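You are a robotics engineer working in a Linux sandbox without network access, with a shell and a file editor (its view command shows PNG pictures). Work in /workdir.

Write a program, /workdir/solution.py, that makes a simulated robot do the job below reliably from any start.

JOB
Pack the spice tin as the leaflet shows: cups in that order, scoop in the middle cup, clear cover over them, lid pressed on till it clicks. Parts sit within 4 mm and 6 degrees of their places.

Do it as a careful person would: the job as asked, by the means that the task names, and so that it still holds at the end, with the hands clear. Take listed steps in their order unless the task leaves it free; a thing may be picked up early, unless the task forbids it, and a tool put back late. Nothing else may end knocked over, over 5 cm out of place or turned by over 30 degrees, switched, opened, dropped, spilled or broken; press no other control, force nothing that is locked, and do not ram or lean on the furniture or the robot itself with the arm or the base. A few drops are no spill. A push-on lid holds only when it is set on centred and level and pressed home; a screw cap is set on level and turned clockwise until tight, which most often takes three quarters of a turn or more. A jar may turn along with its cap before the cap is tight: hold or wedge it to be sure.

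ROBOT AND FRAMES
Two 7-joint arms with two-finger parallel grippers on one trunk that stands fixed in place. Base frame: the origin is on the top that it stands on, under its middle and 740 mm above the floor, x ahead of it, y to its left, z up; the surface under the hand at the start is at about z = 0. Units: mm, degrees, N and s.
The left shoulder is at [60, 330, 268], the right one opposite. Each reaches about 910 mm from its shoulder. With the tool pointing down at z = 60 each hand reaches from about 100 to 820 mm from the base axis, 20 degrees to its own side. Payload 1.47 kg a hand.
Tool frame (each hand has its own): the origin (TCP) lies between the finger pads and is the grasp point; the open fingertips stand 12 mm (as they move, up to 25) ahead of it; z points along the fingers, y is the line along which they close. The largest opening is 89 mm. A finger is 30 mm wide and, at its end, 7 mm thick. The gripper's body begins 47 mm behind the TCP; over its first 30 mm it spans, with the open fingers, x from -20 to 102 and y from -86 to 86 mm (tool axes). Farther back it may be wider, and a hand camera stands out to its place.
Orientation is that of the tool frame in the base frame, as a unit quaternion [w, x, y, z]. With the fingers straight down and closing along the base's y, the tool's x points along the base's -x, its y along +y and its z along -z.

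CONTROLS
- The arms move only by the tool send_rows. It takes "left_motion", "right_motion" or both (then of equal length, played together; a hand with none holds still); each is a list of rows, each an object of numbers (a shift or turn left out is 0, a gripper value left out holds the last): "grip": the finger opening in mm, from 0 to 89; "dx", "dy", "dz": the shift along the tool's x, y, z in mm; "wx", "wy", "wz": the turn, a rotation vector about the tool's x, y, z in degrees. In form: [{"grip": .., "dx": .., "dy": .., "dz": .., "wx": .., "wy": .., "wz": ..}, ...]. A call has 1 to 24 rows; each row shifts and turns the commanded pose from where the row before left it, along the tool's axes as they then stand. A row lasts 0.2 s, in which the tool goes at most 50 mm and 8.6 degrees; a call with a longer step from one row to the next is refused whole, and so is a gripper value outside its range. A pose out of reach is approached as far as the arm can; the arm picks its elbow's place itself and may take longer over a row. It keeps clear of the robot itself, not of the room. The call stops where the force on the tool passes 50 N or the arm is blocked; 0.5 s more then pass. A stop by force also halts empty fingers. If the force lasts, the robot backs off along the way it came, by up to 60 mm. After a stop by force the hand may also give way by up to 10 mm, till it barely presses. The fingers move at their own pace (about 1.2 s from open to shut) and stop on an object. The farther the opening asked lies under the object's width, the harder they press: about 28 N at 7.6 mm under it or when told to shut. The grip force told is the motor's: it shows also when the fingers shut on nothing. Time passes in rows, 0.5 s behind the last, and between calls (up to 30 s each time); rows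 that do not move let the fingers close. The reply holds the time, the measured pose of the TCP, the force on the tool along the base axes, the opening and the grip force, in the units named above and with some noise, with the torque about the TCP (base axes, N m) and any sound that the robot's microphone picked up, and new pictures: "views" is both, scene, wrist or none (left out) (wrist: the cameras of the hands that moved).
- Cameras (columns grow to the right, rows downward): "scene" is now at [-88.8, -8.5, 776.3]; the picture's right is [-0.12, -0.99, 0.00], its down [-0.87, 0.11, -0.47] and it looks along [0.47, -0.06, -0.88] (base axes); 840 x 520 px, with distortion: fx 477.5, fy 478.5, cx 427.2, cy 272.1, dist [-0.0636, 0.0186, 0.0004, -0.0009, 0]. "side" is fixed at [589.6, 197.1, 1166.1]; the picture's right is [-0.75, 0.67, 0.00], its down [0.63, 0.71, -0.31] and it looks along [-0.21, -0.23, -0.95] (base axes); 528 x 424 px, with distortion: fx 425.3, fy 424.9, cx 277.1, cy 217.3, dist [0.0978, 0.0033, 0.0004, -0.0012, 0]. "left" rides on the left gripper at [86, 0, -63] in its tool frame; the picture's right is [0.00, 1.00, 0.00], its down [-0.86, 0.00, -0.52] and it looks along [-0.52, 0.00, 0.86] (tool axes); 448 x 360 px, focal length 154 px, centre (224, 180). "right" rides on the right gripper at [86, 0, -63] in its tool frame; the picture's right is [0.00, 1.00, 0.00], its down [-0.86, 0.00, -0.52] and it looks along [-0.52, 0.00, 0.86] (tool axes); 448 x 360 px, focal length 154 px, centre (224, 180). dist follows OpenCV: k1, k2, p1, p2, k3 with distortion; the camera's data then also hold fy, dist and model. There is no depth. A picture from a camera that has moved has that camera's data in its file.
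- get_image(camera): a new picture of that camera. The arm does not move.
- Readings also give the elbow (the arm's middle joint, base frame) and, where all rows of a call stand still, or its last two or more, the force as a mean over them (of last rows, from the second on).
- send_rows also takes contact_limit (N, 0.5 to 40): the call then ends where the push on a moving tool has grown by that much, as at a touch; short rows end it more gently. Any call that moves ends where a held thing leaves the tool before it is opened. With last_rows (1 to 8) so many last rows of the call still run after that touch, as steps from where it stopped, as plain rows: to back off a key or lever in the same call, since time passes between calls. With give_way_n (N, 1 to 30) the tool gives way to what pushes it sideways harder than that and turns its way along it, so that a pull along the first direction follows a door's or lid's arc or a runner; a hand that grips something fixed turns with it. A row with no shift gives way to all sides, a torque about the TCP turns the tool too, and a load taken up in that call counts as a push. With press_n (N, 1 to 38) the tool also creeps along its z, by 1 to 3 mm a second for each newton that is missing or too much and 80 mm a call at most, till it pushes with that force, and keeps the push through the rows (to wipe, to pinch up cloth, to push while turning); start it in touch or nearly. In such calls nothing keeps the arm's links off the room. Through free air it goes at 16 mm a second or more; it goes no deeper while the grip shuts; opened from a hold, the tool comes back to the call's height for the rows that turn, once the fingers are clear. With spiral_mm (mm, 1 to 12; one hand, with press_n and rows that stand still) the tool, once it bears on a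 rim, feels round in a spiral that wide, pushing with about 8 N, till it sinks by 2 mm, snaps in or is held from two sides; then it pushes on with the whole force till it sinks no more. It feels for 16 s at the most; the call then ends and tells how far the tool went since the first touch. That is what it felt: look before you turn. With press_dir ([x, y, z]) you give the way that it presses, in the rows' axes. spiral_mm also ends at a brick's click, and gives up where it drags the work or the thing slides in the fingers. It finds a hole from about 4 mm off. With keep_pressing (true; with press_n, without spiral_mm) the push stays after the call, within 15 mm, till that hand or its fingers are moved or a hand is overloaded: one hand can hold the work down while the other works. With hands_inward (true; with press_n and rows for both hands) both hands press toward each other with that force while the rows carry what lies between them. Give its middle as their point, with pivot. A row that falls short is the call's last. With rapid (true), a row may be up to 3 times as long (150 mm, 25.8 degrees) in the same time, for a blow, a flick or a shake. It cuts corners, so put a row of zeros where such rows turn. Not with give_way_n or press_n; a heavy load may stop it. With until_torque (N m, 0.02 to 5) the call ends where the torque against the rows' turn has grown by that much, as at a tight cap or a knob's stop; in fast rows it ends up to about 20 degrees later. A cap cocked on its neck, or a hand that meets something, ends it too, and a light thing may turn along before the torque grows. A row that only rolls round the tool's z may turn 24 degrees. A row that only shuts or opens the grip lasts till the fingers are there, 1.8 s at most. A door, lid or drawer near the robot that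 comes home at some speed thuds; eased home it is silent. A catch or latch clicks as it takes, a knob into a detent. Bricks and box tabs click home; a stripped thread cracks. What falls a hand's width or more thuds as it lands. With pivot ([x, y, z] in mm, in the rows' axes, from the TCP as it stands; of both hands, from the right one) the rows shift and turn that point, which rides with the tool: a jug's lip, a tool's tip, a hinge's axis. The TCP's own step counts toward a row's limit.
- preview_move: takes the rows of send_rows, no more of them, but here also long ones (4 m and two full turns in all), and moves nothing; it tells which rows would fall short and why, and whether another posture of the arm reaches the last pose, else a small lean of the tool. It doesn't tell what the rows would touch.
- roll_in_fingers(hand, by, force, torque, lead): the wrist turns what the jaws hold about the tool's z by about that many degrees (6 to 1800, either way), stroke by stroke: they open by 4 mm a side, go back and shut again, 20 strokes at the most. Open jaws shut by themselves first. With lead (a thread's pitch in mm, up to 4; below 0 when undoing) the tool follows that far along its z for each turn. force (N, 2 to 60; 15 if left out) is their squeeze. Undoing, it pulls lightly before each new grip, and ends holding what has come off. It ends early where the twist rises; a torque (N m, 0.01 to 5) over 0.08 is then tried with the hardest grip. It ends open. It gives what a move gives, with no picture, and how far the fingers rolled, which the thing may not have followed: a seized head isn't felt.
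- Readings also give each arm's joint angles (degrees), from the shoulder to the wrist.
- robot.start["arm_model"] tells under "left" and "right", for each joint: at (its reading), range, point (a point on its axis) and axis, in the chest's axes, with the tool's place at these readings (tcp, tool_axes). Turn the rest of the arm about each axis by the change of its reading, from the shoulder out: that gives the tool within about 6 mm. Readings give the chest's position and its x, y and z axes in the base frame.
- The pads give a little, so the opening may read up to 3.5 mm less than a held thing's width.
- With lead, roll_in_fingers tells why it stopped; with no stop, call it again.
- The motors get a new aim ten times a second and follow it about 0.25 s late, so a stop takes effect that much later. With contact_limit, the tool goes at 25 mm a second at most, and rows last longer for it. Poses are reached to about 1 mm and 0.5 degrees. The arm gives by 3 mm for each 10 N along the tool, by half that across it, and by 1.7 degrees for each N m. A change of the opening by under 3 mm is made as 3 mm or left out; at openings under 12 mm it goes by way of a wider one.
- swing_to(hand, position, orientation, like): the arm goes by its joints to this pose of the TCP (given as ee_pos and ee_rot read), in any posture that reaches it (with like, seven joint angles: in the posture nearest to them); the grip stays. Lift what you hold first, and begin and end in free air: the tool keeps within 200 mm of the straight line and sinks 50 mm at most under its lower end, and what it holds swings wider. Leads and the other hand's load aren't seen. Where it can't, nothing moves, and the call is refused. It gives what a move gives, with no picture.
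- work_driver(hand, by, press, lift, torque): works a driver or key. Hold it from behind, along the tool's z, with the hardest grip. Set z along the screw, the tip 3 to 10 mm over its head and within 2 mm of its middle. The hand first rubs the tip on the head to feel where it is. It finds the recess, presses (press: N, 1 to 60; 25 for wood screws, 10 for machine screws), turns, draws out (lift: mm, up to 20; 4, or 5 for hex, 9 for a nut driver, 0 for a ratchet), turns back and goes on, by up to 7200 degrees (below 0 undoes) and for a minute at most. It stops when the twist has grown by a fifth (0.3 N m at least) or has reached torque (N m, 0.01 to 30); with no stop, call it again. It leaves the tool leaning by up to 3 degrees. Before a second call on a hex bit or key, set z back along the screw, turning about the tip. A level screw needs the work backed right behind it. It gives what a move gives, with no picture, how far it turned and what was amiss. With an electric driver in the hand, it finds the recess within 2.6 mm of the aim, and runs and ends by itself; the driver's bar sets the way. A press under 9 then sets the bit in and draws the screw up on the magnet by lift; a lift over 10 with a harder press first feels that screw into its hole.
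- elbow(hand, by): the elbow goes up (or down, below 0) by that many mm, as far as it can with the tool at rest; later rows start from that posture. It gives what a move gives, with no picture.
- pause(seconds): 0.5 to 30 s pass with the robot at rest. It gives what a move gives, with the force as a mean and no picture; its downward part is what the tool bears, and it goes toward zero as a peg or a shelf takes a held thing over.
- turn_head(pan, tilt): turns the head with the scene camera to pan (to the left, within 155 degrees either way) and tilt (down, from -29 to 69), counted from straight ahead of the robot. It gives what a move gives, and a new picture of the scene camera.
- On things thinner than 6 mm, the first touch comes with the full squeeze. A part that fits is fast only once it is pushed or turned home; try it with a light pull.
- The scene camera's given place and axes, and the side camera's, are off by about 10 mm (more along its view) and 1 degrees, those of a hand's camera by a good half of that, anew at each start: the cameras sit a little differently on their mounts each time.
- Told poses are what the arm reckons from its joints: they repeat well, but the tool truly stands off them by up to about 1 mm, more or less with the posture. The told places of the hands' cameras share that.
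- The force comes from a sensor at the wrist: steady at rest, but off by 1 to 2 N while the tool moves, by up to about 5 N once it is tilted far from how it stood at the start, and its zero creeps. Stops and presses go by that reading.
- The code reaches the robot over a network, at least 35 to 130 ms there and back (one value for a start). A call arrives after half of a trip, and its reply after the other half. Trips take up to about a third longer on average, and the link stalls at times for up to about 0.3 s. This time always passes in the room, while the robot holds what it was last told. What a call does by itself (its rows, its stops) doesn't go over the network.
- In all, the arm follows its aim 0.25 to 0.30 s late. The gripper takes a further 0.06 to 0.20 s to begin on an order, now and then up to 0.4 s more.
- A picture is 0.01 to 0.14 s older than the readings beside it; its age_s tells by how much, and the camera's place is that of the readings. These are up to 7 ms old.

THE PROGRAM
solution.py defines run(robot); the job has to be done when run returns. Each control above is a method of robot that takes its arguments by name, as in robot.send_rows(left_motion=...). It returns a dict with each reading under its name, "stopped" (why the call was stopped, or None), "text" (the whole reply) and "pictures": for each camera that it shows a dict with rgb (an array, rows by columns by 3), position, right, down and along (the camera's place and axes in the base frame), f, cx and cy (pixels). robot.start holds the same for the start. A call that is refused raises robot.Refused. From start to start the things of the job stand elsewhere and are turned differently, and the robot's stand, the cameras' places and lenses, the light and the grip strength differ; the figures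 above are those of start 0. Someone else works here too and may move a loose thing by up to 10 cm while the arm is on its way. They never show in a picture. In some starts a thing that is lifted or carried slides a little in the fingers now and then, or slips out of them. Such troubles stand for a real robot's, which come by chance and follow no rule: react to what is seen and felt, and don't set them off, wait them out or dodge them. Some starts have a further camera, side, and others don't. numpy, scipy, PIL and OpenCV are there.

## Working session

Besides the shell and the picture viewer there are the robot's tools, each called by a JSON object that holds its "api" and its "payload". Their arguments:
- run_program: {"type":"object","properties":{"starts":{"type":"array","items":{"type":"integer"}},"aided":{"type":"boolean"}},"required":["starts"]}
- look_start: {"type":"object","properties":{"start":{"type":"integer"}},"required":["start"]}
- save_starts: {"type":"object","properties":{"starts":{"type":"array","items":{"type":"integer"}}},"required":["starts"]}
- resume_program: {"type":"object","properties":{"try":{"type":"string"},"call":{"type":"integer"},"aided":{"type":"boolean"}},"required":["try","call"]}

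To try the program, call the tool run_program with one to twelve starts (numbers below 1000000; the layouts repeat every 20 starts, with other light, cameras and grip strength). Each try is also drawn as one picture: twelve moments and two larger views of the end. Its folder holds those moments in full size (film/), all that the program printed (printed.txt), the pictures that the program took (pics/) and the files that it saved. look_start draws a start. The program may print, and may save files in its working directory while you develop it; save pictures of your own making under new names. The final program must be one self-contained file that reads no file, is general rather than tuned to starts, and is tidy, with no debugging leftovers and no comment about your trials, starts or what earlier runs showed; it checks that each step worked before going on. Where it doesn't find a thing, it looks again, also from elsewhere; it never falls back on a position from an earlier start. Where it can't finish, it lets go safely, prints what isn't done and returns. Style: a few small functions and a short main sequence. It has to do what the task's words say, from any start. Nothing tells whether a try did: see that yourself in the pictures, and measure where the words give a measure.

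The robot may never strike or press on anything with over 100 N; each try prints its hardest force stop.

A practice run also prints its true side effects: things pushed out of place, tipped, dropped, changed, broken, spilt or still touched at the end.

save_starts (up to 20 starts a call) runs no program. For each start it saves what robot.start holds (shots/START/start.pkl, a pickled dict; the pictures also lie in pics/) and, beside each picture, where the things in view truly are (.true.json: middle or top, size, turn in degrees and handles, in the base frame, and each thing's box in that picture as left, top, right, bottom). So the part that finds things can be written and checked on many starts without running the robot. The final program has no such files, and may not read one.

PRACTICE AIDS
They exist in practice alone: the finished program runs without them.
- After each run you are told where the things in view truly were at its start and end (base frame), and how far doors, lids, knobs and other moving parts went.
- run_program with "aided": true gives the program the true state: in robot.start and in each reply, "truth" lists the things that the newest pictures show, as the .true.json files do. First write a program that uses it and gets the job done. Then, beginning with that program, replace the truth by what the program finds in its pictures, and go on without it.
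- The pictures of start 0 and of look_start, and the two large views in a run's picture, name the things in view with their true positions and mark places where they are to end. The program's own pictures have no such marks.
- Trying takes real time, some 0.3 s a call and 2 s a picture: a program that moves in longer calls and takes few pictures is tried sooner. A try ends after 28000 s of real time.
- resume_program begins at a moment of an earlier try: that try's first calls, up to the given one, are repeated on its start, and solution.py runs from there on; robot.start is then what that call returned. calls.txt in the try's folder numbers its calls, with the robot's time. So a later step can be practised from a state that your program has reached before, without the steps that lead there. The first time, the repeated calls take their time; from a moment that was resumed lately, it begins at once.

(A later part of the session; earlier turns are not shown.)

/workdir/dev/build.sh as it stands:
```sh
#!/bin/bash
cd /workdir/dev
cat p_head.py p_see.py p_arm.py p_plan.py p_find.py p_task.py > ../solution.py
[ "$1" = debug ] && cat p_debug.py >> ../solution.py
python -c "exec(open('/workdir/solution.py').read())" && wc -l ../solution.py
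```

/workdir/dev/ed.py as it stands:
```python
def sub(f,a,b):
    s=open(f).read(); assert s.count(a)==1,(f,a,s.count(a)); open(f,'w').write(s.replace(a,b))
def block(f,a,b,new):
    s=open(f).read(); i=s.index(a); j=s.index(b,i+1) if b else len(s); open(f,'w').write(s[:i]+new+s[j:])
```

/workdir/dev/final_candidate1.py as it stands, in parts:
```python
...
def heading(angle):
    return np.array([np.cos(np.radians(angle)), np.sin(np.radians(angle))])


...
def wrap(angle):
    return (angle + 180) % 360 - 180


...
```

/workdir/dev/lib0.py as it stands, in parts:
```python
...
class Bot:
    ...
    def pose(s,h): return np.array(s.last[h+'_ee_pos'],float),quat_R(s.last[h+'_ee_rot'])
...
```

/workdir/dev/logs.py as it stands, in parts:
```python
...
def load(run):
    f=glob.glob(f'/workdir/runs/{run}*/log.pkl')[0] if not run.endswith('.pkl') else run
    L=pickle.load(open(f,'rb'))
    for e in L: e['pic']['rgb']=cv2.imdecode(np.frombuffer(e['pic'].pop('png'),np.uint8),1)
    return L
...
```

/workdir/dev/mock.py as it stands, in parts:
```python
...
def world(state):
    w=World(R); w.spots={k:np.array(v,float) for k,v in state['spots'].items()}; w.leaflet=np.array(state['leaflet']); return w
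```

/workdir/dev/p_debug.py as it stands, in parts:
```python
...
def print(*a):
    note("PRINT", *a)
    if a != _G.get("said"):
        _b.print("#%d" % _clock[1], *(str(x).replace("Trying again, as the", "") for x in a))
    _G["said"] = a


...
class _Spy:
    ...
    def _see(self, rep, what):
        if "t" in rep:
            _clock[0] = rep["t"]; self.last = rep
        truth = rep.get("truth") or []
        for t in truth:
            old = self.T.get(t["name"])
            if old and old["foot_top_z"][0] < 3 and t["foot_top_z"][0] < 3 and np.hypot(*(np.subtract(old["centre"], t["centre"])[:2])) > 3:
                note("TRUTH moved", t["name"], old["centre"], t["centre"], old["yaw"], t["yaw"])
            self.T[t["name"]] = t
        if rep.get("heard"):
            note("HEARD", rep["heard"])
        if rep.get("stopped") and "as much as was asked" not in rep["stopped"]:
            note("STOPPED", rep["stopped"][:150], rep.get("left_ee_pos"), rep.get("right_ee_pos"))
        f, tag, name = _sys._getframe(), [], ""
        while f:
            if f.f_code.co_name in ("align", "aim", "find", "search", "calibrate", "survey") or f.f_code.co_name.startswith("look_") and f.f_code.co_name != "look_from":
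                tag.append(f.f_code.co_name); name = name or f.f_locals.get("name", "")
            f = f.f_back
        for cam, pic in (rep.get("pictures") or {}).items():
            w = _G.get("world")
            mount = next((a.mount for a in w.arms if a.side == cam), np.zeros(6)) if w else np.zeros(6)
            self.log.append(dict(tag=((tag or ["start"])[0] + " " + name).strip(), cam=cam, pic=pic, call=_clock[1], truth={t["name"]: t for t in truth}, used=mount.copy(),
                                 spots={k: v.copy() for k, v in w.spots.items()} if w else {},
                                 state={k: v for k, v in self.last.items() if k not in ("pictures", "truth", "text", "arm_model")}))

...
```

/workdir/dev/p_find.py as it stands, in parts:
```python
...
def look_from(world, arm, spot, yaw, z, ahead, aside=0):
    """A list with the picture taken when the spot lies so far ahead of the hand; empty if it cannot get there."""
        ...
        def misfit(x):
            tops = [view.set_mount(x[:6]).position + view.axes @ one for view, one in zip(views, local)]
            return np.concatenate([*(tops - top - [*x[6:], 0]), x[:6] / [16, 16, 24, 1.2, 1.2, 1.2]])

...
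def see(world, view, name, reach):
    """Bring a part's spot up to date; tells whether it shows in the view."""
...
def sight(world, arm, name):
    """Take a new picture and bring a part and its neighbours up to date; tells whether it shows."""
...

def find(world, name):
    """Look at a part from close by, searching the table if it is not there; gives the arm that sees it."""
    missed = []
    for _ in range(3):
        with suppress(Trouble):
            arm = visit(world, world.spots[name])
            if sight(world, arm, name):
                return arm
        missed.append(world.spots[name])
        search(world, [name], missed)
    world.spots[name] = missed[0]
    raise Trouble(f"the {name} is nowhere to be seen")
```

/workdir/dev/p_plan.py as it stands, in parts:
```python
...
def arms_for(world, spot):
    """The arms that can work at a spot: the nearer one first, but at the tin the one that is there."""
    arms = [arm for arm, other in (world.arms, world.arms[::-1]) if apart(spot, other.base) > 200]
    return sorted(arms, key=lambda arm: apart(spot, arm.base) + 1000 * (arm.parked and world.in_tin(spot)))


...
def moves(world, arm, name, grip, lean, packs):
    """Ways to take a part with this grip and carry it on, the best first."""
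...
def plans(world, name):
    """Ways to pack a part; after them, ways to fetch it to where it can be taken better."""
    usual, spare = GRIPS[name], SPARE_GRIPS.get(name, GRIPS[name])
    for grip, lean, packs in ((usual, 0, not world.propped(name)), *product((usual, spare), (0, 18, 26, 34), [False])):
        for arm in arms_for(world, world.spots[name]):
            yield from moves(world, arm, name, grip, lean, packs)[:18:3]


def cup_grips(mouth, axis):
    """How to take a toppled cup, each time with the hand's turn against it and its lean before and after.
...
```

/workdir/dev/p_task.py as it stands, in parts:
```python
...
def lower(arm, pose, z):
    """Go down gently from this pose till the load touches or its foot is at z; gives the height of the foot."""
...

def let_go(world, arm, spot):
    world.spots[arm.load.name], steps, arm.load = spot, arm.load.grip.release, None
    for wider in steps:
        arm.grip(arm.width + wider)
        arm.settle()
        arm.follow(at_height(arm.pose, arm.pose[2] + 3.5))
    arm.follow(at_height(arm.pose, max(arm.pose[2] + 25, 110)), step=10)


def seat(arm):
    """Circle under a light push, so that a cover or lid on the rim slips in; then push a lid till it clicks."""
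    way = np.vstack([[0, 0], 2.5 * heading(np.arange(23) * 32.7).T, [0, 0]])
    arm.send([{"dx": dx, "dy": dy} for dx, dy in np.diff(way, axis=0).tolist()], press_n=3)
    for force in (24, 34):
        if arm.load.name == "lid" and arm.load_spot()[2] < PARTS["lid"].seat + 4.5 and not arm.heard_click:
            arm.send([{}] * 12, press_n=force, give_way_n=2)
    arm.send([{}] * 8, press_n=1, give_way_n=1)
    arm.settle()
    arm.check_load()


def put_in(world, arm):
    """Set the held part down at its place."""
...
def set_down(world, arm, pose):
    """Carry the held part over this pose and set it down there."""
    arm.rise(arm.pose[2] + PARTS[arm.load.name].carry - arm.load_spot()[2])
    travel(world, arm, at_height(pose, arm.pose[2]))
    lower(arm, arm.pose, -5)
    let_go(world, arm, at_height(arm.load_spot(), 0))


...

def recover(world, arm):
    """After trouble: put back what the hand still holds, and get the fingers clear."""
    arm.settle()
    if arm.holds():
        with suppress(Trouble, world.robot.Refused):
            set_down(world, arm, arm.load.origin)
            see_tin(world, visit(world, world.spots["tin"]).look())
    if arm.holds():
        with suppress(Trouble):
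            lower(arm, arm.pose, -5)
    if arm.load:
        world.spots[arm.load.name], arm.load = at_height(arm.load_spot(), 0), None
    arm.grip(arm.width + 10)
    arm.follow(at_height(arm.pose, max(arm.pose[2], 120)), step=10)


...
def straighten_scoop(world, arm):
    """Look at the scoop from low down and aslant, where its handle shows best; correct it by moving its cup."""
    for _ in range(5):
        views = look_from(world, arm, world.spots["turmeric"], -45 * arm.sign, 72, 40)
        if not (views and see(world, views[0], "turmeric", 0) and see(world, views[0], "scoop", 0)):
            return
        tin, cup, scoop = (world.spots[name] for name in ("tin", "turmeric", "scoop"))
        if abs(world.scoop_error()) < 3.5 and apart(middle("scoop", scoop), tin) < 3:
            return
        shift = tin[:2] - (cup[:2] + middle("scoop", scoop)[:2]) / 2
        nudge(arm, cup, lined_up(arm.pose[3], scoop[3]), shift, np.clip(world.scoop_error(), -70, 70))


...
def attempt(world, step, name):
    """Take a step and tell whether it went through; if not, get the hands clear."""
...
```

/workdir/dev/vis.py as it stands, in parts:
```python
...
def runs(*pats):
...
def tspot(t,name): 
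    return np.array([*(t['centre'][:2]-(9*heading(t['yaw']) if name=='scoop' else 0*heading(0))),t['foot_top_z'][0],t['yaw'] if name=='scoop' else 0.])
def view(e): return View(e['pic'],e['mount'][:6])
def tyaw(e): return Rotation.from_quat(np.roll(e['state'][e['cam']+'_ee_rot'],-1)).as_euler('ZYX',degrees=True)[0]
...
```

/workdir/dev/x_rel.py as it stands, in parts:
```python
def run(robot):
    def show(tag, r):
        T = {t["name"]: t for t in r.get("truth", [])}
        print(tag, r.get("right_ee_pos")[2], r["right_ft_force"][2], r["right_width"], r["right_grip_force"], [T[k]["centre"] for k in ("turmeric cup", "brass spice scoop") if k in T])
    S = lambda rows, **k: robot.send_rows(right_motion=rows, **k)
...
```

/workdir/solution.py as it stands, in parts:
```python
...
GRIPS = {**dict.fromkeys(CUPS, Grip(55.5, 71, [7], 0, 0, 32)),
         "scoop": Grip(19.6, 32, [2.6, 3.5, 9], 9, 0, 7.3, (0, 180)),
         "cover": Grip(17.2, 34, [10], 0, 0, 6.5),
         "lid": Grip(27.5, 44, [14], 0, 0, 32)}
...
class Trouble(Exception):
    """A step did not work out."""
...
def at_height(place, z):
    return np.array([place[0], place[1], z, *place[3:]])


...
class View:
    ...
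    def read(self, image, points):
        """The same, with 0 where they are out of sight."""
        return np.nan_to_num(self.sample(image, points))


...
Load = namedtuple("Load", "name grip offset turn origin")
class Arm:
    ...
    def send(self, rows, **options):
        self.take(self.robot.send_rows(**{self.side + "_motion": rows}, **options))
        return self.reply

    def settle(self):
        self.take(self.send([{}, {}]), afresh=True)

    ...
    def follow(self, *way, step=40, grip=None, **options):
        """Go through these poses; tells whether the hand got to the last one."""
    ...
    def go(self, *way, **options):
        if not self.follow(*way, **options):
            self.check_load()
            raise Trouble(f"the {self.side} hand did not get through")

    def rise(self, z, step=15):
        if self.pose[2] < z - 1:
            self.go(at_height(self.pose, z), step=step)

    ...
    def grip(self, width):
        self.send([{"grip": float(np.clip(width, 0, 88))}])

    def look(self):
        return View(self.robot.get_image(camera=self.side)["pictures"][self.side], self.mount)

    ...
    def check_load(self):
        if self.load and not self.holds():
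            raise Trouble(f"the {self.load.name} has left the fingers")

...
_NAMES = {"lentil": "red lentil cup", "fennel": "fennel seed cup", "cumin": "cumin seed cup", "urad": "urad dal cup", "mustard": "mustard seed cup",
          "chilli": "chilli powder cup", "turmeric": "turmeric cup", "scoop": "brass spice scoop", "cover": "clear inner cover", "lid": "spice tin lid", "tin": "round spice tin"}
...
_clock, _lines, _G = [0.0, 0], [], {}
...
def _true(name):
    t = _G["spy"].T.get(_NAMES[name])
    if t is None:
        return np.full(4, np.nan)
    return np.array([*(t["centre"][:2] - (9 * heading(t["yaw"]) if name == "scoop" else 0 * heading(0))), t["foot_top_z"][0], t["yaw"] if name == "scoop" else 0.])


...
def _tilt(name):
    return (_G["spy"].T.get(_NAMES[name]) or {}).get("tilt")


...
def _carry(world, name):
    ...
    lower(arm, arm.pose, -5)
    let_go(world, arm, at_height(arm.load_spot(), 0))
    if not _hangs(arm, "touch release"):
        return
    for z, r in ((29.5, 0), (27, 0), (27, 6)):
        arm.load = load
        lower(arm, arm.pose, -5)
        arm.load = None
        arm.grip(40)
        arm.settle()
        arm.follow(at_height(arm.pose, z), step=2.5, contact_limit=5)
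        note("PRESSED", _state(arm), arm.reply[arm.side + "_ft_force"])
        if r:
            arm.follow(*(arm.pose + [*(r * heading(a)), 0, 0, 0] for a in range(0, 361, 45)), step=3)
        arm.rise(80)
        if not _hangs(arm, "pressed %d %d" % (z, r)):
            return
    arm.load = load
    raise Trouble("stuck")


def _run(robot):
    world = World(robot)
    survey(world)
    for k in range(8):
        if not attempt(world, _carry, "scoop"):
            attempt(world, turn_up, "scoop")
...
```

```bash
cd /workdir && grep -n -E "PLAN|grip |PRINT|STOPPED|sight|TRUTH|SEARCH|HEARD|lower|CARRIED" runs/066_start82/notes.txt | cut -c1-200 | sed -n '1,40p'; cd dev; cat > s58.py <<'E'
from vis import *
for b,L in runs('066_start82'):
    ims=[]
    for e in L:
        if e['cam']=='right' and 100<e['call']<520 and NAMES['scoop'] in e['truth']:
            t=e['T']['scoop']; d=np.subtract(t['centre'],e['state']['right_ee_pos']); y=tyaw(e)
            print(e['call'],e['tag'],'w',e['state']['right_width'],'loc',np.array([d[:2]@heading(y),d[:2]@heading(y+90),d[2]]).round(1),'rel %.0f'%wrap(t['yaw']-y),'tilt',t['tilt'],t['foot_top_z'])
E
python s58.py | head -40
```

```text
5:  12.5 #8 SEARCH {'tin': 30}
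26:  75.3 #56 SEARCH {'lentil': 35, 'fennel': 4, 'cumin': 33, 'urad': 6, 'mustard': 22, 'chilli': 3, 'turmeric': 27, 'scoop': 26, 'cover': 5, 'lid': 19}
28:  82.6 #59 sight scoop True [378.9 -30.7   0.   98.9] err [-0.8  1.2  0.  -2.1] tilt 0
29:  82.6 #60 PLAN scoop right 19.6 [377.5 -21.8  32.3 -81.1   0. ] [380.  -39.   90.3  90.    0. ] ASIDE
31:  85.1 #63 sight scoop True [379.4 -30.3   0.   99.6] err [-0.3  1.5  0.  -1.4] tilt 0
33:  86.8 #65 sight scoop True [379.  -30.1   0.   99.9] err [-0.7  1.7  0.  -1.1] tilt 0
36:  92.4 #68   grip 7.6 19.6
40: 103.4 #76 CARRIED (1, 57.0, 1, 19.6) (1, 57.0, 0, 19.6)
43: 112.7 #81 lower scoop -5 -0.32 [-0.2, 0.3, 0.5] [-0.03, -0.05, 0.0]
44: 114.1 #82   grip 22.2 21.8
46: 117.7 #85   grip 25.3 25.2
48: 120.9 #88   grip 34.2 34.0
56: 147.0 #102 sight scoop True [379.9 -25.9   0.  273.8] err [0.1 1.1 0.  2.8] tilt 0
57: 147.0 #103 PLAN scoop right 19.6 [380.5 -34.9  32.3  93.8   0. ] [380.  -39.   90.3  90.    0. ] ASIDE
59: 149.4 #106 sight scoop True [379.6 -26.1   0.  272.6] err [-0.2  0.9  0.   1.6] tilt 0
61: 151.1 #108 sight scoop True [379.7 -26.4   0.  272.4] err [-0.1  0.6  0.   1.4] tilt 0
64: 156.7 #111   grip 7.6 19.6
68: 162.1 #118 CARRIED (-1, 58.0, 1, 19.6) (-2, 59.0, 0, 19.6)
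71: 171.4 #123 lower scoop -5 0.32 [-0.3, 0.1, 0.4] [0.01, -0.03, 0.0]
72: 173.1 #124   grip 22.6 22.9
74: 176.6 #127   grip 26.4 26.6
76: 179.8 #130   grip 35.6 35.5
80: 185.6 #136 sight scoop False [380.  -29.7   0.  269.8] err [  34.4   -7.9 -116.    23.8] tilt 2
94: 224.7 #170 SEARCH {'scoop': 505}
96: 228.6 #173 sight scoop False [330 -44   0   0] err [ -31.9  -13.  -114.   -96. ] tilt 3
110: 265.7 #206 SEARCH {'scoop': 531}
112: 270.2 #209 sight scoop False [474 -36   0   0] err [ -32.9  -12.  -113.   -96. ] tilt 3
126: 307.7 #242 SEARCH {'scoop': 601}
127: 307.7 #242 PRINT Trying again, as the scoop is nowhere to be seen.
128: 309.8 #244   grip 98.4 88.4
135: 328.6 #260 PRINT FIT n5 tilt 90/3 up 1.0 off 179 score 28
144: 363.9 #281 PRINT FIT n4 tilt 90/3 up 1.0 off 739 score 32
145: 363.9 #282 PLAN scoop left 10 [479.1  11.8  28.6  64.   10. ] [401.  -68.7  90.5  15.   10. ] ASIDE
149: 380.8 #288   grip -2 55.1
153: 393.4 #294 lower scoop -5 -0.18 [0.0, 0.4, 0.0] [-0.11, -0.04, 0.03]
154: 394.6 #295   grip 69.1 68.8
166: 426.9 #319 PRINT FIT n5 tilt 90/3 up 0.9 off 84 score 27
171: 446.3 #327 PLAN scoop right 14 [413.  -95.9  40.   34.    0. ] [391.7 -64.4  98.   34.    0. ] ASIDE
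174: 455.0 #331 PRINT Trying again, as the right hand did not get through.
175: 457.3 #333   grip 23.3 23.3
102 find scoop w 87.7 loc [  -6.9    0.6 -131.3] rel -179 tilt 0 [0.0, 11.0]
106 aim scoop w 31.4 loc [  -0.4    0.7 -104.3] rel 177 tilt 0 [0.0, 11.0]
108 aim scoop w 31.4 loc [ -1.1  -0.2 -68.8] rel 179 tilt 0 [0.0, 11.0]
113 start w 19.6 loc [ -1.6  -0.1 -27. ] rel 179 tilt 1 [58.0, 70.0]
118 start w 19.6 loc [ -1.6   0.3 -27.1] rel 178 tilt 0 [59.0, 70.0]
136 find scoop w 88.4 loc [ -1.1  38.5 -15.4] rel 156 tilt 2 [116.0, 128.0]
146 search scoop w 88.4 loc [ -1.1  39.3 -15.2] rel 156 tilt 3 [359.0, 372.0]
164 search scoop w 88.4 loc [ -2.3  39.2 -15. ] rel 155 tilt 3 [271.0, 283.0]
167 search scoop w 88.4 loc [ -1.3  38.8 -14.4] rel 155 tilt 3 [270.0, 283.0]
170 search scoop w 88.4 loc [ -1.2  39.4 -14. ] rel 155 tilt 3 [271.0, 284.0]
173 find scoop w 88.4 loc [ -1.5  39.1 -14.9] rel 156 tilt 3 [114.0, 126.0]
182 search scoop w 88.4 loc [ -2.1  38.3 -15. ] rel 155 tilt 3 [359.0, 371.0]
200 search scoop w 88.4 loc [ -1.9  39.  -15. ] rel 155 tilt 3 [271.0, 283.0]
203 search scoop w 88.4 loc [ -1.8  38.7 -14.3] rel 155 tilt 3 [271.0, 284.0]
206 search scoop w 88.4 loc [ -1.5  38.6 -14.2] rel 156 tilt 3 [272.0, 285.0]
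209 find scoop w 88.4 loc [ -1.3  39.  -14.7] rel 156 tilt 3 [113.0, 125.0]
218 search scoop w 88.4 loc [ -1.1  39.1 -14.5] rel 155 tilt 3 [359.0, 372.0]
236 search scoop w 88.4 loc [ -2.2  38.7 -14.7] rel 155 tilt 3 [270.0, 282.0]
239 search scoop w 88.4 loc [ -1.4  39.  -14.3] rel 155 tilt 4 [271.0, 284.0]
242 search scoop w 88.4 loc [ -1.4  38.2 -15.2] rel 155 tilt 3 [272.0, 285.0]
248 start w 88.4 loc [ -1.4  38.4 -14.9] rel 156 tilt 3 [112.0, 125.0]
251 start w 88.4 loc [ -1.9  38.4 -14.4] rel 156 tilt 3 [79.0, 92.0]
254 start w 88.4 loc [ -1.9  39.2 -15. ] rel 155 tilt 3 [79.0, 92.0]
257 start w 88.4 loc [ -0.6  38.8 -15. ] rel 156 tilt 3 [79.0, 91.0]
260 start w 88.4 loc [ -2.   38.  -15.1] rel 156 tilt 3 [79.0, 91.0]
307 start w 88.4 loc [ -1.6  38.1 -14.6] rel 156 tilt 3 [111.0, 124.0]
310 start w 88.4 loc [ -2.   39.1 -15.2] rel 156 tilt 3 [79.0, 92.0]
313 start w 88.4 loc [ -1.2  38.2 -15.2] rel 156 tilt 3 [79.0, 92.0]
316 start w 88.4 loc [ -1.3  39.  -14.8] rel 155 tilt 3 [78.0, 91.0]
319 start w 88.4 loc [ -1.3  37.7 -14.5] rel 155 tilt 3 [79.0, 91.0]
337 find scoop w 87.7 loc [ -0.8  38.6 -15.7] rel 156 tilt 2 [116.0, 128.0]
346 search scoop w 87.7 loc [ -1.7  37.9 -15.1] rel 157 tilt 3 [359.0, 371.0]
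364 search scoop w 87.7 loc [ -1.7  38.1 -15.2] rel 156 tilt 3 [270.0, 283.0]
367 search scoop w 87.7 loc [ -1.2  37.6 -15.1] rel 157 tilt 3 [272.0, 284.0]
370 search scoop w 87.7 loc [ -0.9  38.4 -15.5] rel 156 tilt 3 [271.0, 284.0]
373 find scoop w 87.7 loc [ -1.4  38.7 -15.3] rel 156 tilt 3 [115.0, 127.0]
382 search scoop w 87.7 loc [ -0.8  37.7 -15.4] rel 157 tilt 3 [359.0, 372.0]
400 search scoop w 87.7 loc [ -1.7  38.3 -15.5] rel 156 tilt 3 [272.0, 285.0]
403 search scoop w 87.7 loc [ -0.8  38.3 -14.9] rel 157 tilt 4 [271.0, 284.0]
406 search scoop w 87.7 loc [ -1.3  38.1 -15.2] rel 157 tilt 3 [272.0, 284.0]
```

```bash
cd /workdir/dev && cp x_res.py x_res_old.py && python mkres.py 066_start82:135 && cat > x_hang2.py <<'E'


def _state(arm):
    arm.look()
    t = _G["spy"].T[_NAMES["scoop"]]
    d = np.subtract(t["centre"], arm.position)
    return np.array([d[:2] @ heading(arm.pose[3]), d[:2] @ heading(arm.pose[3] + 90), d[2]]).round(1), round(wrap(t["yaw"] - arm.pose[3])), t["tilt"], t["foot_top_z"][0], arm.width


def resumed(world):
    arm = world.arms[1]
    print("start", _state(arm))
    if _state(arm)[3] < 50:
        return
    arm.grip(13)
    print("shut", _state(arm))
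    arm.grip(30)
    print("open", _state(arm))
    for z, r in ((29.5, 0), (27, 0), (27, 8)):
        arm.go(at_height(arm.pose, 45))
        arm.follow(at_height(arm.pose, z), step=2.5, contact_limit=8)
        print("pressed", z, _state(arm), arm.reply["right_ft_force"])
        if r:
            arm.follow(*(arm.pose + [*(r * heading(a)), 0, 0, 0] for a in range(0, 361, 45)), step=3)
        arm.rise(70)
        print("risen", _state(arm))
        if _state(arm)[3] < 5:
            return


def _report():
    pass
E
./build.sh debug; cat x_res.py x_hang2.py >> ../solution.py; grep -n "" ../runs/066_start82/calls.txt | sed -n '130,137p'
```

```text
{185.6: [552.0156873988917, 218.7975978630402, 0, -1.0]}
1388 ../solution.py
130:130 179.8 s send_rows
131:131 180.9 s send_rows
132:132 181.9 s send_rows
133:133 184.2 s send_rows
134:134 184.3 s preview_move
135:135 185.6 s send_rows
136:136 185.7 s get_image
137:137 187.1 s send_rows
```

{"api": "resume_program", "payload": {"try": "066_start82", "call": 135, "aided": true}}

```text
start 82: the program ran to its end; ended at 216 s after 29 calls; force stops 0; side effects: dabba scoop is still touched; picture: runs/067_start82/film.png
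truly, at the start (base frame, mm): round spice tin middle [340.0, 200.0, 24.0], turned -90.0 degrees; turmeric cup middle [477.0, 6.0, 20.0], turned -129.0 degrees; chilli powder cup middle [142.0, 497.0, 20.0], turned 6.0 degrees; mustard seed cup middle [308.0, 58.0, 20.0], turned 173.0 degrees; urad dal cup middle [223.0, 359.0, 20.0], turned -26.0 degrees; cumin seed cup middle [495.0, 153.0, 20.0], turned 86.0 degrees; fennel seed cup middle [388.0, 428.0, 20.0], turned -58.0 degrees; red lentil cup middle [504.0, 497.0, 20.0], turned 1.0 degrees; brass spice scoop middle [378.0, -23.0, 6.0], turned 101.0 degrees; clear inner cover middle [448.0, 675.0, 8.0], turned -160.0 degrees; spice tin lid middle [376.0, -274.0, 24.0], turned -51.0 degrees; leaflet middle [655.0, 217.0, 133.0], turned -91.0 degrees
truly, at the end (base frame, mm): round spice tin middle [340.0, 200.0, 24.0], turned -90.0 degrees; turmeric cup middle [477.0, 6.0, 20.0], turned -129.0 degrees; chilli powder cup middle [142.0, 497.0, 20.0], turned 6.0 degrees; mustard seed cup middle [308.0, 58.0, 20.0], turned 173.0 degrees; urad dal cup middle [223.0, 359.0, 20.0], turned -26.0 degrees; cumin seed cup middle [495.0, 153.0, 20.0], turned 86.0 degrees; fennel seed cup middle [388.0, 428.0, 20.0], turned -58.0 degrees; red lentil cup middle [504.0, 497.0, 20.0], turned 1.0 degrees; brass spice scoop middle [381.0, -29.0, 42.0], turned -115.0 degrees; clear inner cover middle [448.0, 675.0, 8.0], turned -160.0 degrees; spice tin lid middle [376.0, -274.0, 24.0], turned -51.0 degrees; leaflet middle [655.0, 217.0, 133.0], turned -91.0 degrees
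#1 start (array([ -0.9,  38.5, -15.3]), 156, 2, 116.0, 88.4)
#4 shut (array([ -0.7,   3.5, -27.8]), 156, 2, 103.0, 20.0)
#6 open (array([ -0.7,   9.5, -26.8]), 156, 2, 104.0, 29.6)
#9 pressed 29.5 (array([ -1.3,   8.8, -27.1]), 156, 1, 0.0, 29.6) [-1.3, -0.8, 5.5]
#11 risen (array([ -0.9,   8.7, -27.1]), 156, 1, 36.0, 29.6)
#16 pressed 27 (array([ -1.3,   8.6, -26.3]), 156, 1, 0.0, 29.6) [0.0, 0.1, 1.3]
#18 risen (array([ -1.7,   9.2, -26.8]), 156, 2, 37.0, 29.6)
#23 pressed 27 (array([ -1.2,   8.8, -26.5]), 156, 1, 0.0, 29.2) [0.2, -0.1, 1.3]
#27 risen (array([ -1.4,   8.9, -27. ]), 155, 2, 36.0, 29.6)
END t 215 cpu 1.4
```

```bash
cd /workdir/dev && python - <<'E'
s=open('x_hang2.py').read()
a=s.index('    arm.grip(13)'); b=s.index('def _report')
s=s[:a]+'''    arm.grip(40)
    home = at_height(arm.pose, 45)
    ring_rows = lambda r: [{"dx": dx, "dy": dy} for dx, dy in np.diff(np.vstack([[0, 0], r * heading(np.arange(23) * 32.7).T, [0, 0]]), axis=0).tolist()]
    for what, rows, force in (("press12", [{}] * 10, 12), ("twist10", [{"wz": 8}] * 5 + [{"wz": -8}] * 10 + [{"wz": 8}] * 5, 10), ("circle10", ring_rows(8), 10), ("press20", [{}] * 12, 20),
                              ("rock y", [{"wy": 3}] * 5 + [{"wy": -3}] * 10 + [{"wy": 3}] * 5, 8), ("rock x", [{"wx": 3}] * 4 + [{"wx": -3}] * 8 + [{"wx": 3}] * 4, 8)):
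        arm.go(home)
        arm.follow(at_height(arm.pose, 26), step=2.5, contact_limit=3)
        arm.send(rows, press_n=force)
        print(what, _state(arm), arm.position, arm.reply["right_ft_force"], arm.reply["stopped"])
        arm.send([{}] * 8, press_n=1, give_way_n=1)
        arm.settle()
        arm.rise(70)
        print("   risen", _state(arm))
        if _state(arm)[3] < 5:
            return


'''+s[b:]
open('x_hang2.py','w').write(s)
E
./build.sh debug; cat x_res.py x_hang2.py >> ../solution.py
```

```text
1388 ../solution.py
```

{"api": "resume_program", "payload": {"try": "066_start82", "call": 135, "aided": true}}

```text
start 82: the program ran to its end; ended at 242 s after 44 calls; force stops 0; side effects: none; picture: runs/068_start82/film.png
truly, at the start (base frame, mm): round spice tin middle [340.0, 200.0, 24.0], turned -90.0 degrees; turmeric cup middle [477.0, 6.0, 20.0], turned -129.0 degrees; chilli powder cup middle [142.0, 497.0, 20.0], turned 6.0 degrees; mustard seed cup middle [308.0, 58.0, 20.0], turned 173.0 degrees; urad dal cup middle [223.0, 359.0, 20.0], turned -26.0 degrees; cumin seed cup middle [495.0, 153.0, 20.0], turned 86.0 degrees; fennel seed cup middle [388.0, 428.0, 20.0], turned -58.0 degrees; red lentil cup middle [504.0, 497.0, 20.0], turned 1.0 degrees; brass spice scoop middle [378.0, -23.0, 6.0], turned 101.0 degrees; clear inner cover middle [448.0, 675.0, 8.0], turned -160.0 degrees; spice tin lid middle [376.0, -274.0, 24.0], turned -51.0 degrees; leaflet middle [655.0, 217.0, 133.0], turned -91.0 degrees
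truly, at the end (base frame, mm): round spice tin middle [340.0, 200.0, 24.0], turned -90.0 degrees; turmeric cup middle [477.0, 6.0, 20.0], turned -129.0 degrees; chilli powder cup middle [142.0, 497.0, 20.0], turned 6.0 degrees; mustard seed cup middle [308.0, 58.0, 20.0], turned 173.0 degrees; urad dal cup middle [223.0, 359.0, 20.0], turned -26.0 degrees; cumin seed cup middle [495.0, 153.0, 20.0], turned 86.0 degrees; fennel seed cup middle [388.0, 428.0, 20.0], turned -58.0 degrees; red lentil cup middle [504.0, 497.0, 20.0], turned 1.0 degrees; brass spice scoop middle [386.0, -30.0, 6.0], turned -114.0 degrees; clear inner cover middle [448.0, 675.0, 8.0], turned -160.0 degrees; spice tin lid middle [376.0, -274.0, 24.0], turned -51.0 degrees; leaflet middle [655.0, 217.0, 133.0], turned -91.0 degrees
#1 start (array([ -0.9,  38.5, -15.3]), 156, 2, 116.0, 88.4)
#8 press12 (array([ -1. ,  11.6, -23.9]), 156, 4, -2.0, 41.1) [380.6 -28.   28.9] [-5.0, -2.0, 11.7] None
#12    risen (array([ -1.7,  14.3, -26.6]), 156, 3, 37.0, 39.6)
#18 twist10 (array([ -0.8,   1.9, -16.9]), 157, 17, -4.0, 41.1) [382.9 -25.2  23.9] [-1.4, 2.4, 10.4] None
#22    risen (array([ -1.8,  13.9, -25.7]), 156, 3, 37.0, 39.6)
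#28 circle10 (array([ -1.7,   0.9, -16.4]), 157, 19, -4.0, 41.1) [380.9 -25.3  23.4] [-0.5, 3.9, 6.9] None
#32    risen (array([ -1.9,  13.7, -26.7]), 155, 3, 37.0, 39.6)
#38 press20 (array([ -1.6,  -0.2, -16.9]), 156, 0, 0.0, 37.4) [385.8 -28.4  22.9] [1.6, -5.1, 18.6] None
#42    risen (array([ -1.6,  -3. , -63. ]), 156, 0, 0.0, 40.0)
END t 241 cpu 1.2
```

```bash
cd /workdir/dev; cat ed.py; sed -n 26,45p ../runs/066_start150/notes.txt | cut -c1-220; cat ../runs/064_start150/printed.txt; grep -h "PLAN scoop" ../runs/0{48,54,55,56,62}_*/notes.txt | grep ASIDE | cut -c1-130; grep -l "missed the scoop" ../runs/0{48,54,55,56,62,64}_*/printed.txt
```

```text
def sub(f,a,b):
    s=open(f).read(); assert s.count(a)==1,(f,a,s.count(a)); open(f,'w').write(s.replace(a,b))
def block(f,a,b,new):
    s=open(f).read(); i=s.index(a); j=s.index(b,i+1) if b else len(s); open(f,'w').write(s[:i]+new+s[j:])
  73.7 #55 SEARCH {'lentil': 23, 'fennel': 19, 'cumin': 9, 'urad': 25, 'mustard': 23, 'chilli': 21, 'turmeric': 20, 'scoop': 22, 'cover': 4, 'lid': 8}
  80.6 #57   follow right [ 261.  -289.8  137.3  -89.8    0. ]  miss [ 1.2  0.6 -0.1] 88.7
  81.9 #59 sight scoop True [ 173.9 -320.7    0.   158.8] err [ 0.4 -1.7  0.  -1.2] tilt 0
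  81.9 #60 preview: right hand would fall short: row 2, 3, 4 (row 2: the arm would meet the robot's body; short by 6.0 mm and 2.0 degrees; another posture of the arm reac
  81.9 #61 preview: right hand would fall short: row 2, 3, 4 (row 2: the arm would meet the robot's body; short by 4.0 mm and 2.0 degrees; another posture of the arm reac
  81.9 #61 PRINT Trying again, as no hand gets a grip on it.
  84.6 #63   grip 98.7 88.7
  85.6 #64   follow right [ 262.6 -289.7  138.   -89.8    0.1]  miss [0. 0. 0.] 88.7
  87.0 #66   follow right [ 264.3 -313.4  132.3  -89.8    0. ]  miss [-0.   0.4 -0.4] 88.7
  87.0 #67 PRINT FIT n1 tilt 180/0 up -0.0 off 1 score 49
  87.0 #68 preview: right hand would fall short: row 2, 3, 4, 5 (row 2: the arm would meet the robot's body; short by 9.0 mm and 3.0 degrees; another posture of the arm r
  87.0 #69 preview: right hand would fall short: row 2, 3, 4 (row 2: the arm would meet the robot's body; short by 9.0 mm and 3.0 degrees; another posture of the arm reac
  87.0 #70 preview: right hand would fall short: row 2, 3, 4, 5 (row 2: the arm would meet the robot's body; short by 9.0 mm and 3.0 degrees; another posture of the arm r
  87.0 #71 preview: right hand would fall short: row 3, 4 (row 3: the arm would meet the robot's body; short by 69.0 mm and 0.0 degrees; another posture of the arm reache
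  87.0 #72 preview: right hand would fall short: row 3, 4 (row 3: the arm would meet the robot's body; short by 69.0 mm and 0.0 degrees; another posture of the arm reache
  87.0 #73 preview: right hand would fall short: row 3, 4 (row 3: the arm would meet the robot's body; short by 69.0 mm and 0.0 degrees; another posture of the arm reache
  87.0 #74 PLAN scoop right 10 [ 180.4 -323.4   29.8  -24.    28. ] [ 263.4 -218.1   91.7   15.    28. ] ASIDE
  91.9 #76   follow right [ 180.4 -323.4  110.   -24.    28. ]  miss [-0.2  0.4  0.2] 66.1
  93.2 #77   follow right [ 180.4 -323.4   75.   -24.    28. ]  miss [ 0.2 -0.   0.2] 66.1
  96.1 #78   follow right [ 180.4 -323.4   29.8  -24.    28. ]  miss [-0.9 -0.4 -0.5] 66.1
Trying again, as the lentil has left the fingers.
Trying again, as the chilli has left the fingers.
Trying again, as the chilli has left the fingers.
Trying again, as the fingers meet something beside the chilli.
Trying again, as the turmeric has left the fingers.
Trying again, as the lid does not click; the cover may ride on the rim.
 388.7 #291 PLAN scoop right 19.6 [ 249.7 -275.7   32.9  -59.5   18. ] [ 270.  -247.    90.9   90.    18. ] ASIDE
 321.5 #262 PLAN scoop right 19.6 [ 155.4 -262.9   32.3   21.2   26. ] [ 233.1 -179.2   90.3   15.    26. ] ASIDE
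 333.5 #276 PLAN scoop right 19.6 [ 154.5 -261.4   32.3   49.7   26. ] [ 232.2 -177.8   90.3   45.    26. ] ASIDE
 341.5 #286 PLAN scoop right 19.6 [ 155.3 -259.4   33.1   49.5   34. ] [ 233.2 -176.8   91.1   45.    34. ] ASIDE
 354.9 #303 PLAN scoop right 19.6 [ 155.9 -262.5   33.1   19.    34. ] [ 234.4 -178.8   91.1   15.    34. ] ASIDE
 352.7 #285 PLAN scoop right 19.6 [ 176.3 -316.3   32.3   25.5   26. ] [ 282.7 -278.4   90.3   30.    26. ] ASIDE
 376.8 #314 PLAN scoop right 19.6 [ 156.1 -262.9   32.3   21.5   26. ] [ 233.1 -179.2   90.3   15.    26. ] ASIDE
 367.1 #293 PLAN scoop right 19.6 [ 248.3 -275.7   32.9  -58.6   18. ] [ 270.  -247.    90.9   90.    18. ] ASIDE
 402.6 #326 PLAN scoop right 19.6 [ 181.7 -175.1   31.6  -35.6   18. ] [ 201.7 -151.    89.6  -30.    18. ] ASIDE
 345.2 #279 PLAN scoop right 19.6 [ 155.5 -260.7   32.3   20.8   26. ] [ 233.1 -179.2   90.3   15.    26. ] ASIDE
 365.0 #293 PLAN scoop right 19.6 [ 249.3 -277.6   32.9  -60.7   18. ] [ 280.  -257.    90.9   90.    18. ] ASIDE
 398.2 #317 PLAN scoop right 19.6 [ 181.  -176.    31.6  -34.9   18. ] [ 201.7 -151.    89.6  -30.    18. ] ASIDE
 447.6 #358 PLAN scoop right 19.6 [310.7 -27.9  31.   49.2   0. ] [290. -70.  89.  45.   0.] ASIDE
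 462.8 #368 PLAN scoop right 19.6 [310.  -27.8  31.   48.1   0. ] [290. -70.  89.  45.   0.] ASIDE
 417.3 #341 PLAN scoop right 19.6 [ 177.6 -319.    32.3   25.8   26. ] [ 292.7 -318.4   90.3   30.    26. ] ASIDE
 414.1 #320 PLAN scoop right 19.6 [ 176.6 -318.1   32.3   25.7   26. ] [ 282.7 -278.4   90.3   30.    26. ] ASIDE
 417.1 #329 PLAN scoop right 19.6 [ 249.2 -275.    32.9  -59.2   18. ] [ 270.  -247.    90.9   90.    18. ] ASIDE
 416.8 #328 PLAN scoop right 19.6 [ 182.2 -173.4   31.6   47.4   18. ] [ 201.4 -148.6   89.6   45.    18. ] ASIDE
../runs/056_start102/printed.txt
../runs/062_start141/printed.txt
../runs/062_start142/printed.txt
```

```bash
cd /workdir && for r in 056_start102 062_start141 062_start142; do echo $r; grep -B9 -A1 "missed the scoop" runs/$r/notes.txt | cut -c1-170 | head -24; done
```

```text
056_start102
 380.7 #319 PLAN scoop left 19.6 [373.1  11.9  32.3 -91.1   0. ] [340.1 200.7  90.3  90.    0. ] packs
 388.1 #322   follow left [373.1  11.9 110.  -91.1   0. ]  miss [ 0.2  0.2 -0.3] 36.5
 388.1 #323 sight scoop True [373.4   2.5   0.   89.6] err [-0.7 -0.5  0.  -1.4] tilt 0
 389.7 #324   follow left [373.5  11.5  75.  -90.4   0. ]  miss [-0.2 -0.   0.2] 36.5
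 389.7 #325 sight scoop True [373.1   2.6   0.   89.9] err [-1.1 -0.4  0.  -1.1] tilt 0
 391.2 #326   follow left [373.1  11.6  75.  -90.1   0. ]  miss [ 0.2 -0.3  0.3] 36.5
 393.8 #327 TRUTH moved brass spice scoop [374.0, 12.0, 6.0] [314.0, -24.0, 6.0] 91.0 91.0
 393.8 #327   follow left [373.1  11.6  32.3 -90.1   0. ]  miss [0.3 0.1 0.4] 36.5
 395.3 #328   grip 7.6 6.5
 395.3 #328 PRINT Trying again, as the fingers have missed the scoop.
 397.6 #330   grip 16.5 16.5
062_start141
 382.8 #317   follow right [ 268.3 -171.3  110.   -33.5    0. ]  miss [-0.2 -0.1 -0.1] 32.0
 382.8 #318 sight scoop True [ 276.  -175.9    0.   147.8] err [-0.6 -1.1  0.  -0.2] tilt 0
 384.3 #319   follow right [ 268.4 -171.    75.   -32.2    0. ]  miss [0.4 0.2 0.4] 32.0
 384.3 #320 sight scoop True [ 276.1 -175.8    0.   148.2] err [-0.5 -1.   0.   0.2] tilt 0
 385.5 #321   follow right [ 268.5 -171.1   75.   -31.8    0. ]  miss [ 0.2  0.1 -0.7] 32.0
 388.1 #322   follow right [ 268.5 -171.1   32.3  -31.8    0. ]  miss [-0.5 -0.   1.1] 32.0
 389.9 #323 TRUTH moved brass spice scoop [269.0, -170.0, 6.0] [273.0, -165.0, 5.0] 148.0 148.0
 389.9 #323 STOPPED stopped in row 1 (right hand): the held thing left the tool; the commanded pose is now the measured one [249.8, 620.2, 380.1] [268.2, -170.7, 35.7]
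 389.9 #323   grip 7.6 8.0
 389.9 #323 PRINT Trying again, as the fingers have missed the scoop.
 392.1 #325   grip 18.0 18.0
062_start142
 380.8 #334 PLAN scoop right 19.6 [376.9 -23.7  32.3 -79.9   0. ] [339.  199.   90.3  90.    0. ] packs
 382.5 #336   follow right [376.9 -23.7 110.  -79.9   0. ]  miss [ 1.  -1.  -0.2] 32.3
 382.5 #337 sight scoop True [377.8 -32.7   0.  100.1] err [-1.9 -0.8  0.  -0.9] tilt 0
 383.9 #338   follow right [376.3 -23.8  75.  -79.9   0. ]  miss [-0.2 -0.3  0.1] 32.3
 383.9 #339 sight scoop True [378.2 -32.2   0.  101.1] err [-1.5 -0.4  0.   0.1] tilt 0
 385.3 #340   follow right [376.5 -23.4  75.  -78.9   0. ]  miss [ 0.2  0.6 -0.4] 32.3
 387.9 #341   follow right [376.5 -23.4  32.3 -78.9   0. ]  miss [-0.4 -0.6  0.7] 32.3
 389.6 #342 STOPPED stopped in row 1 (right hand): the held thing left the tool; the commanded pose is now the measured one [250.6, 619.4, 379.9] [376.8, -23.4, 35.0]
 389.6 #342   grip 7.6 6.7
 389.6 #342 PRINT Trying again, as the fingers have missed the scoop.
 391.8 #344   grip 16.7 16.6
```

```bash
cd /workdir/dev && cat > e8.py <<'E'
from ed import *
sub('p_plan.py','''        for arm in arms_for(world, world.spots[name]):
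            yield from moves(world, arm, name, grip, lean, packs)[:18:3]
''','''        for arm in arms_for(world, world.spots[name]):
            # Leaning fingers that are not centred on the scoop's bowl would pass over it.
            if not (lean and grip.along):
                yield from moves(world, arm, name, grip, lean, packs)[:18:3]
''')
sub('p_find.py','''def find(world, name):
''','''def sight_aslant(world, arm):
    """Look into the middle cup from low down and aslant, where the scoop shows best; tells whether it does."""
    for yaw in (-45, 45, -135):
        for view in look_from(world, arm, world.spots["turmeric"], yaw * arm.sign, 72, 40):
            if see(world, view, "turmeric", 0) and see(world, view, "scoop", 0):
                return True
    return False


def find(world, name):
''')
sub('p_find.py','''            if sight(world, arm, name):
                return arm
''','''            if sight(world, arm, name) or (name == "scoop" and world.misfit(name) < 12 and sight_aslant(world, arm)):
                return arm
''')
sub('p_task.py','''    """Look at the scoop from low down and aslant, where its handle shows best; correct it by moving its cup."""
    for _ in range(5):
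        views = look_from(world, arm, world.spots["turmeric"], -45 * arm.sign, 72, 40)
        if not (views and see(world, views[0], "turmeric", 0) and see(world, views[0], "scoop", 0)):
            return
''','''    """Correct the scoop by moving the cup that it lies in."""
    for _ in range(5):
        if not sight_aslant(world, arm):
            return
''')
block('p_task.py','def let_go','def seat','''def let_go(world, arm, spot):
    """Open and rise. The scoop's thin handle can catch on a pad, so the fingers then feel whether it has stayed."""
    load, arm.load = arm.load, None
    world.spots[load.name] = spot
    for wider in load.grip.release:
        arm.grip(arm.width + wider)
        arm.settle()
        arm.follow(at_height(arm.pose, arm.pose[2] + 3.5))
    arm.follow(at_height(arm.pose, max(arm.pose[2] + 25, 110)), step=10)
    if load.name == "scoop":
        arm.grip(13)
        if arm.width > 16.5:
            arm.load = load
            raise Trouble("the scoop clings to a finger")


def ease_off(arm):
    arm.send([{}] * 8, press_n=1, give_way_n=1)
    arm.settle()


''')
sub('p_task.py','''    arm.send([{}] * 8, press_n=1, give_way_n=1)
    arm.settle()
    arm.check_load()
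''','''    ease_off(arm)
    arm.check_load()
''')
sub('p_task.py','''def recover(world, arm):
''','''def strip_off(arm):
    """Push the open fingers down past a scoop that stands on the table but clings to one of them."""
    arm.grip(40)
    arm.send([{}] * 15, press_n=20)
    ease_off(arm)


def recover(world, arm):
''')
sub('p_task.py','''            lower(arm, arm.pose, -5)
    if arm.load:
''','''            if lower(arm, arm.pose, -5) < 3 and arm.load.name == "scoop":
                strip_off(arm)
    if arm.load:
''')
E
python e8.py && cat > x_hang2.py <<'E'


def _clinging(world, name):
    arm = world.arms[1]
    arm.load = Load("scoop", GRIPS["scoop"], np.array([9, 0, 32.3]), -180, at_height(arm.pose, 32.3))
    arm.grip(13)
    raise Trouble("the scoop clings to a finger")


def resumed(world):
    attempt(world, _clinging, "scoop")
    world.arms[1].look()
    print("after", _true("scoop"), _tilt("scoop"), world.spots["scoop"], world.arms[1].position)
    attempt(world, turn_up, "scoop")
    find(world, "scoop")
    print("found", _true("scoop"), _tilt("scoop"), world.spots["scoop"])


def _report():
    pass
E
./build.sh debug; cat x_res.py x_hang2.py >> ../solution.py
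```

```text
1417 ../solution.py
```

{"api": "resume_program", "payload": {"try": "066_start82", "call": 135, "aided": true}}

```text
start 82: the program ran to its end; ended at 260 s after 48 calls; force stops 0; side effects: none; picture: runs/069_start82/film.png
truly, at the start (base frame, mm): round spice tin middle [340.0, 200.0, 24.0], turned -90.0 degrees; turmeric cup middle [477.0, 6.0, 20.0], turned -129.0 degrees; chilli powder cup middle [142.0, 497.0, 20.0], turned 6.0 degrees; mustard seed cup middle [308.0, 58.0, 20.0], turned 173.0 degrees; urad dal cup middle [223.0, 359.0, 20.0], turned -26.0 degrees; cumin seed cup middle [495.0, 153.0, 20.0], turned 86.0 degrees; fennel seed cup middle [388.0, 428.0, 20.0], turned -58.0 degrees; red lentil cup middle [504.0, 497.0, 20.0], turned 1.0 degrees; brass spice scoop middle [378.0, -23.0, 6.0], turned 101.0 degrees; clear inner cover middle [448.0, 675.0, 8.0], turned -160.0 degrees; spice tin lid middle [376.0, -274.0, 24.0], turned -51.0 degrees; leaflet middle [655.0, 217.0, 133.0], turned -91.0 degrees
truly, at the end (base frame, mm): round spice tin middle [340.0, 200.0, 24.0], turned -90.0 degrees; turmeric cup middle [477.0, 6.0, 20.0], turned -129.0 degrees; chilli powder cup middle [142.0, 497.0, 20.0], turned 6.0 degrees; mustard seed cup middle [308.0, 58.0, 20.0], turned 173.0 degrees; urad dal cup middle [223.0, 359.0, 20.0], turned -26.0 degrees; cumin seed cup middle [495.0, 153.0, 20.0], turned 86.0 degrees; fennel seed cup middle [388.0, 428.0, 20.0], turned -58.0 degrees; red lentil cup middle [504.0, 497.0, 20.0], turned 1.0 degrees; brass spice scoop middle [382.0, -30.0, 6.0], turned -110.0 degrees; clear inner cover middle [448.0, 675.0, 8.0], turned -160.0 degrees; spice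 tin lid middle [376.0, -274.0, 24.0], turned -51.0 degrees; leaflet middle [655.0, 217.0, 133.0], turned -91.0 degrees
#1  scoop clings to a finger.
#28 after [ 385.1  -21.5    0.  -110. ] 0 [380.2 -21.6   0.  -90.2] [379.4 -30.6 119.6]
#43 FIT n5 tilt 0/0 up 0.0 off 1 score 30
#47 found [ 385.1  -21.5    0.  -110. ] 0 [ 385.4  -20.6    0.  -109.4]
END t 259 cpu 2.1
```

```bash
cd /workdir/dev && ./build.sh && cp ../solution.py final_candidate2.py && awk 'length>120' ../solution.py | wc -l; ./build.sh debug
```

```text
1271 ../solution.py
0
1417 ../solution.py
```

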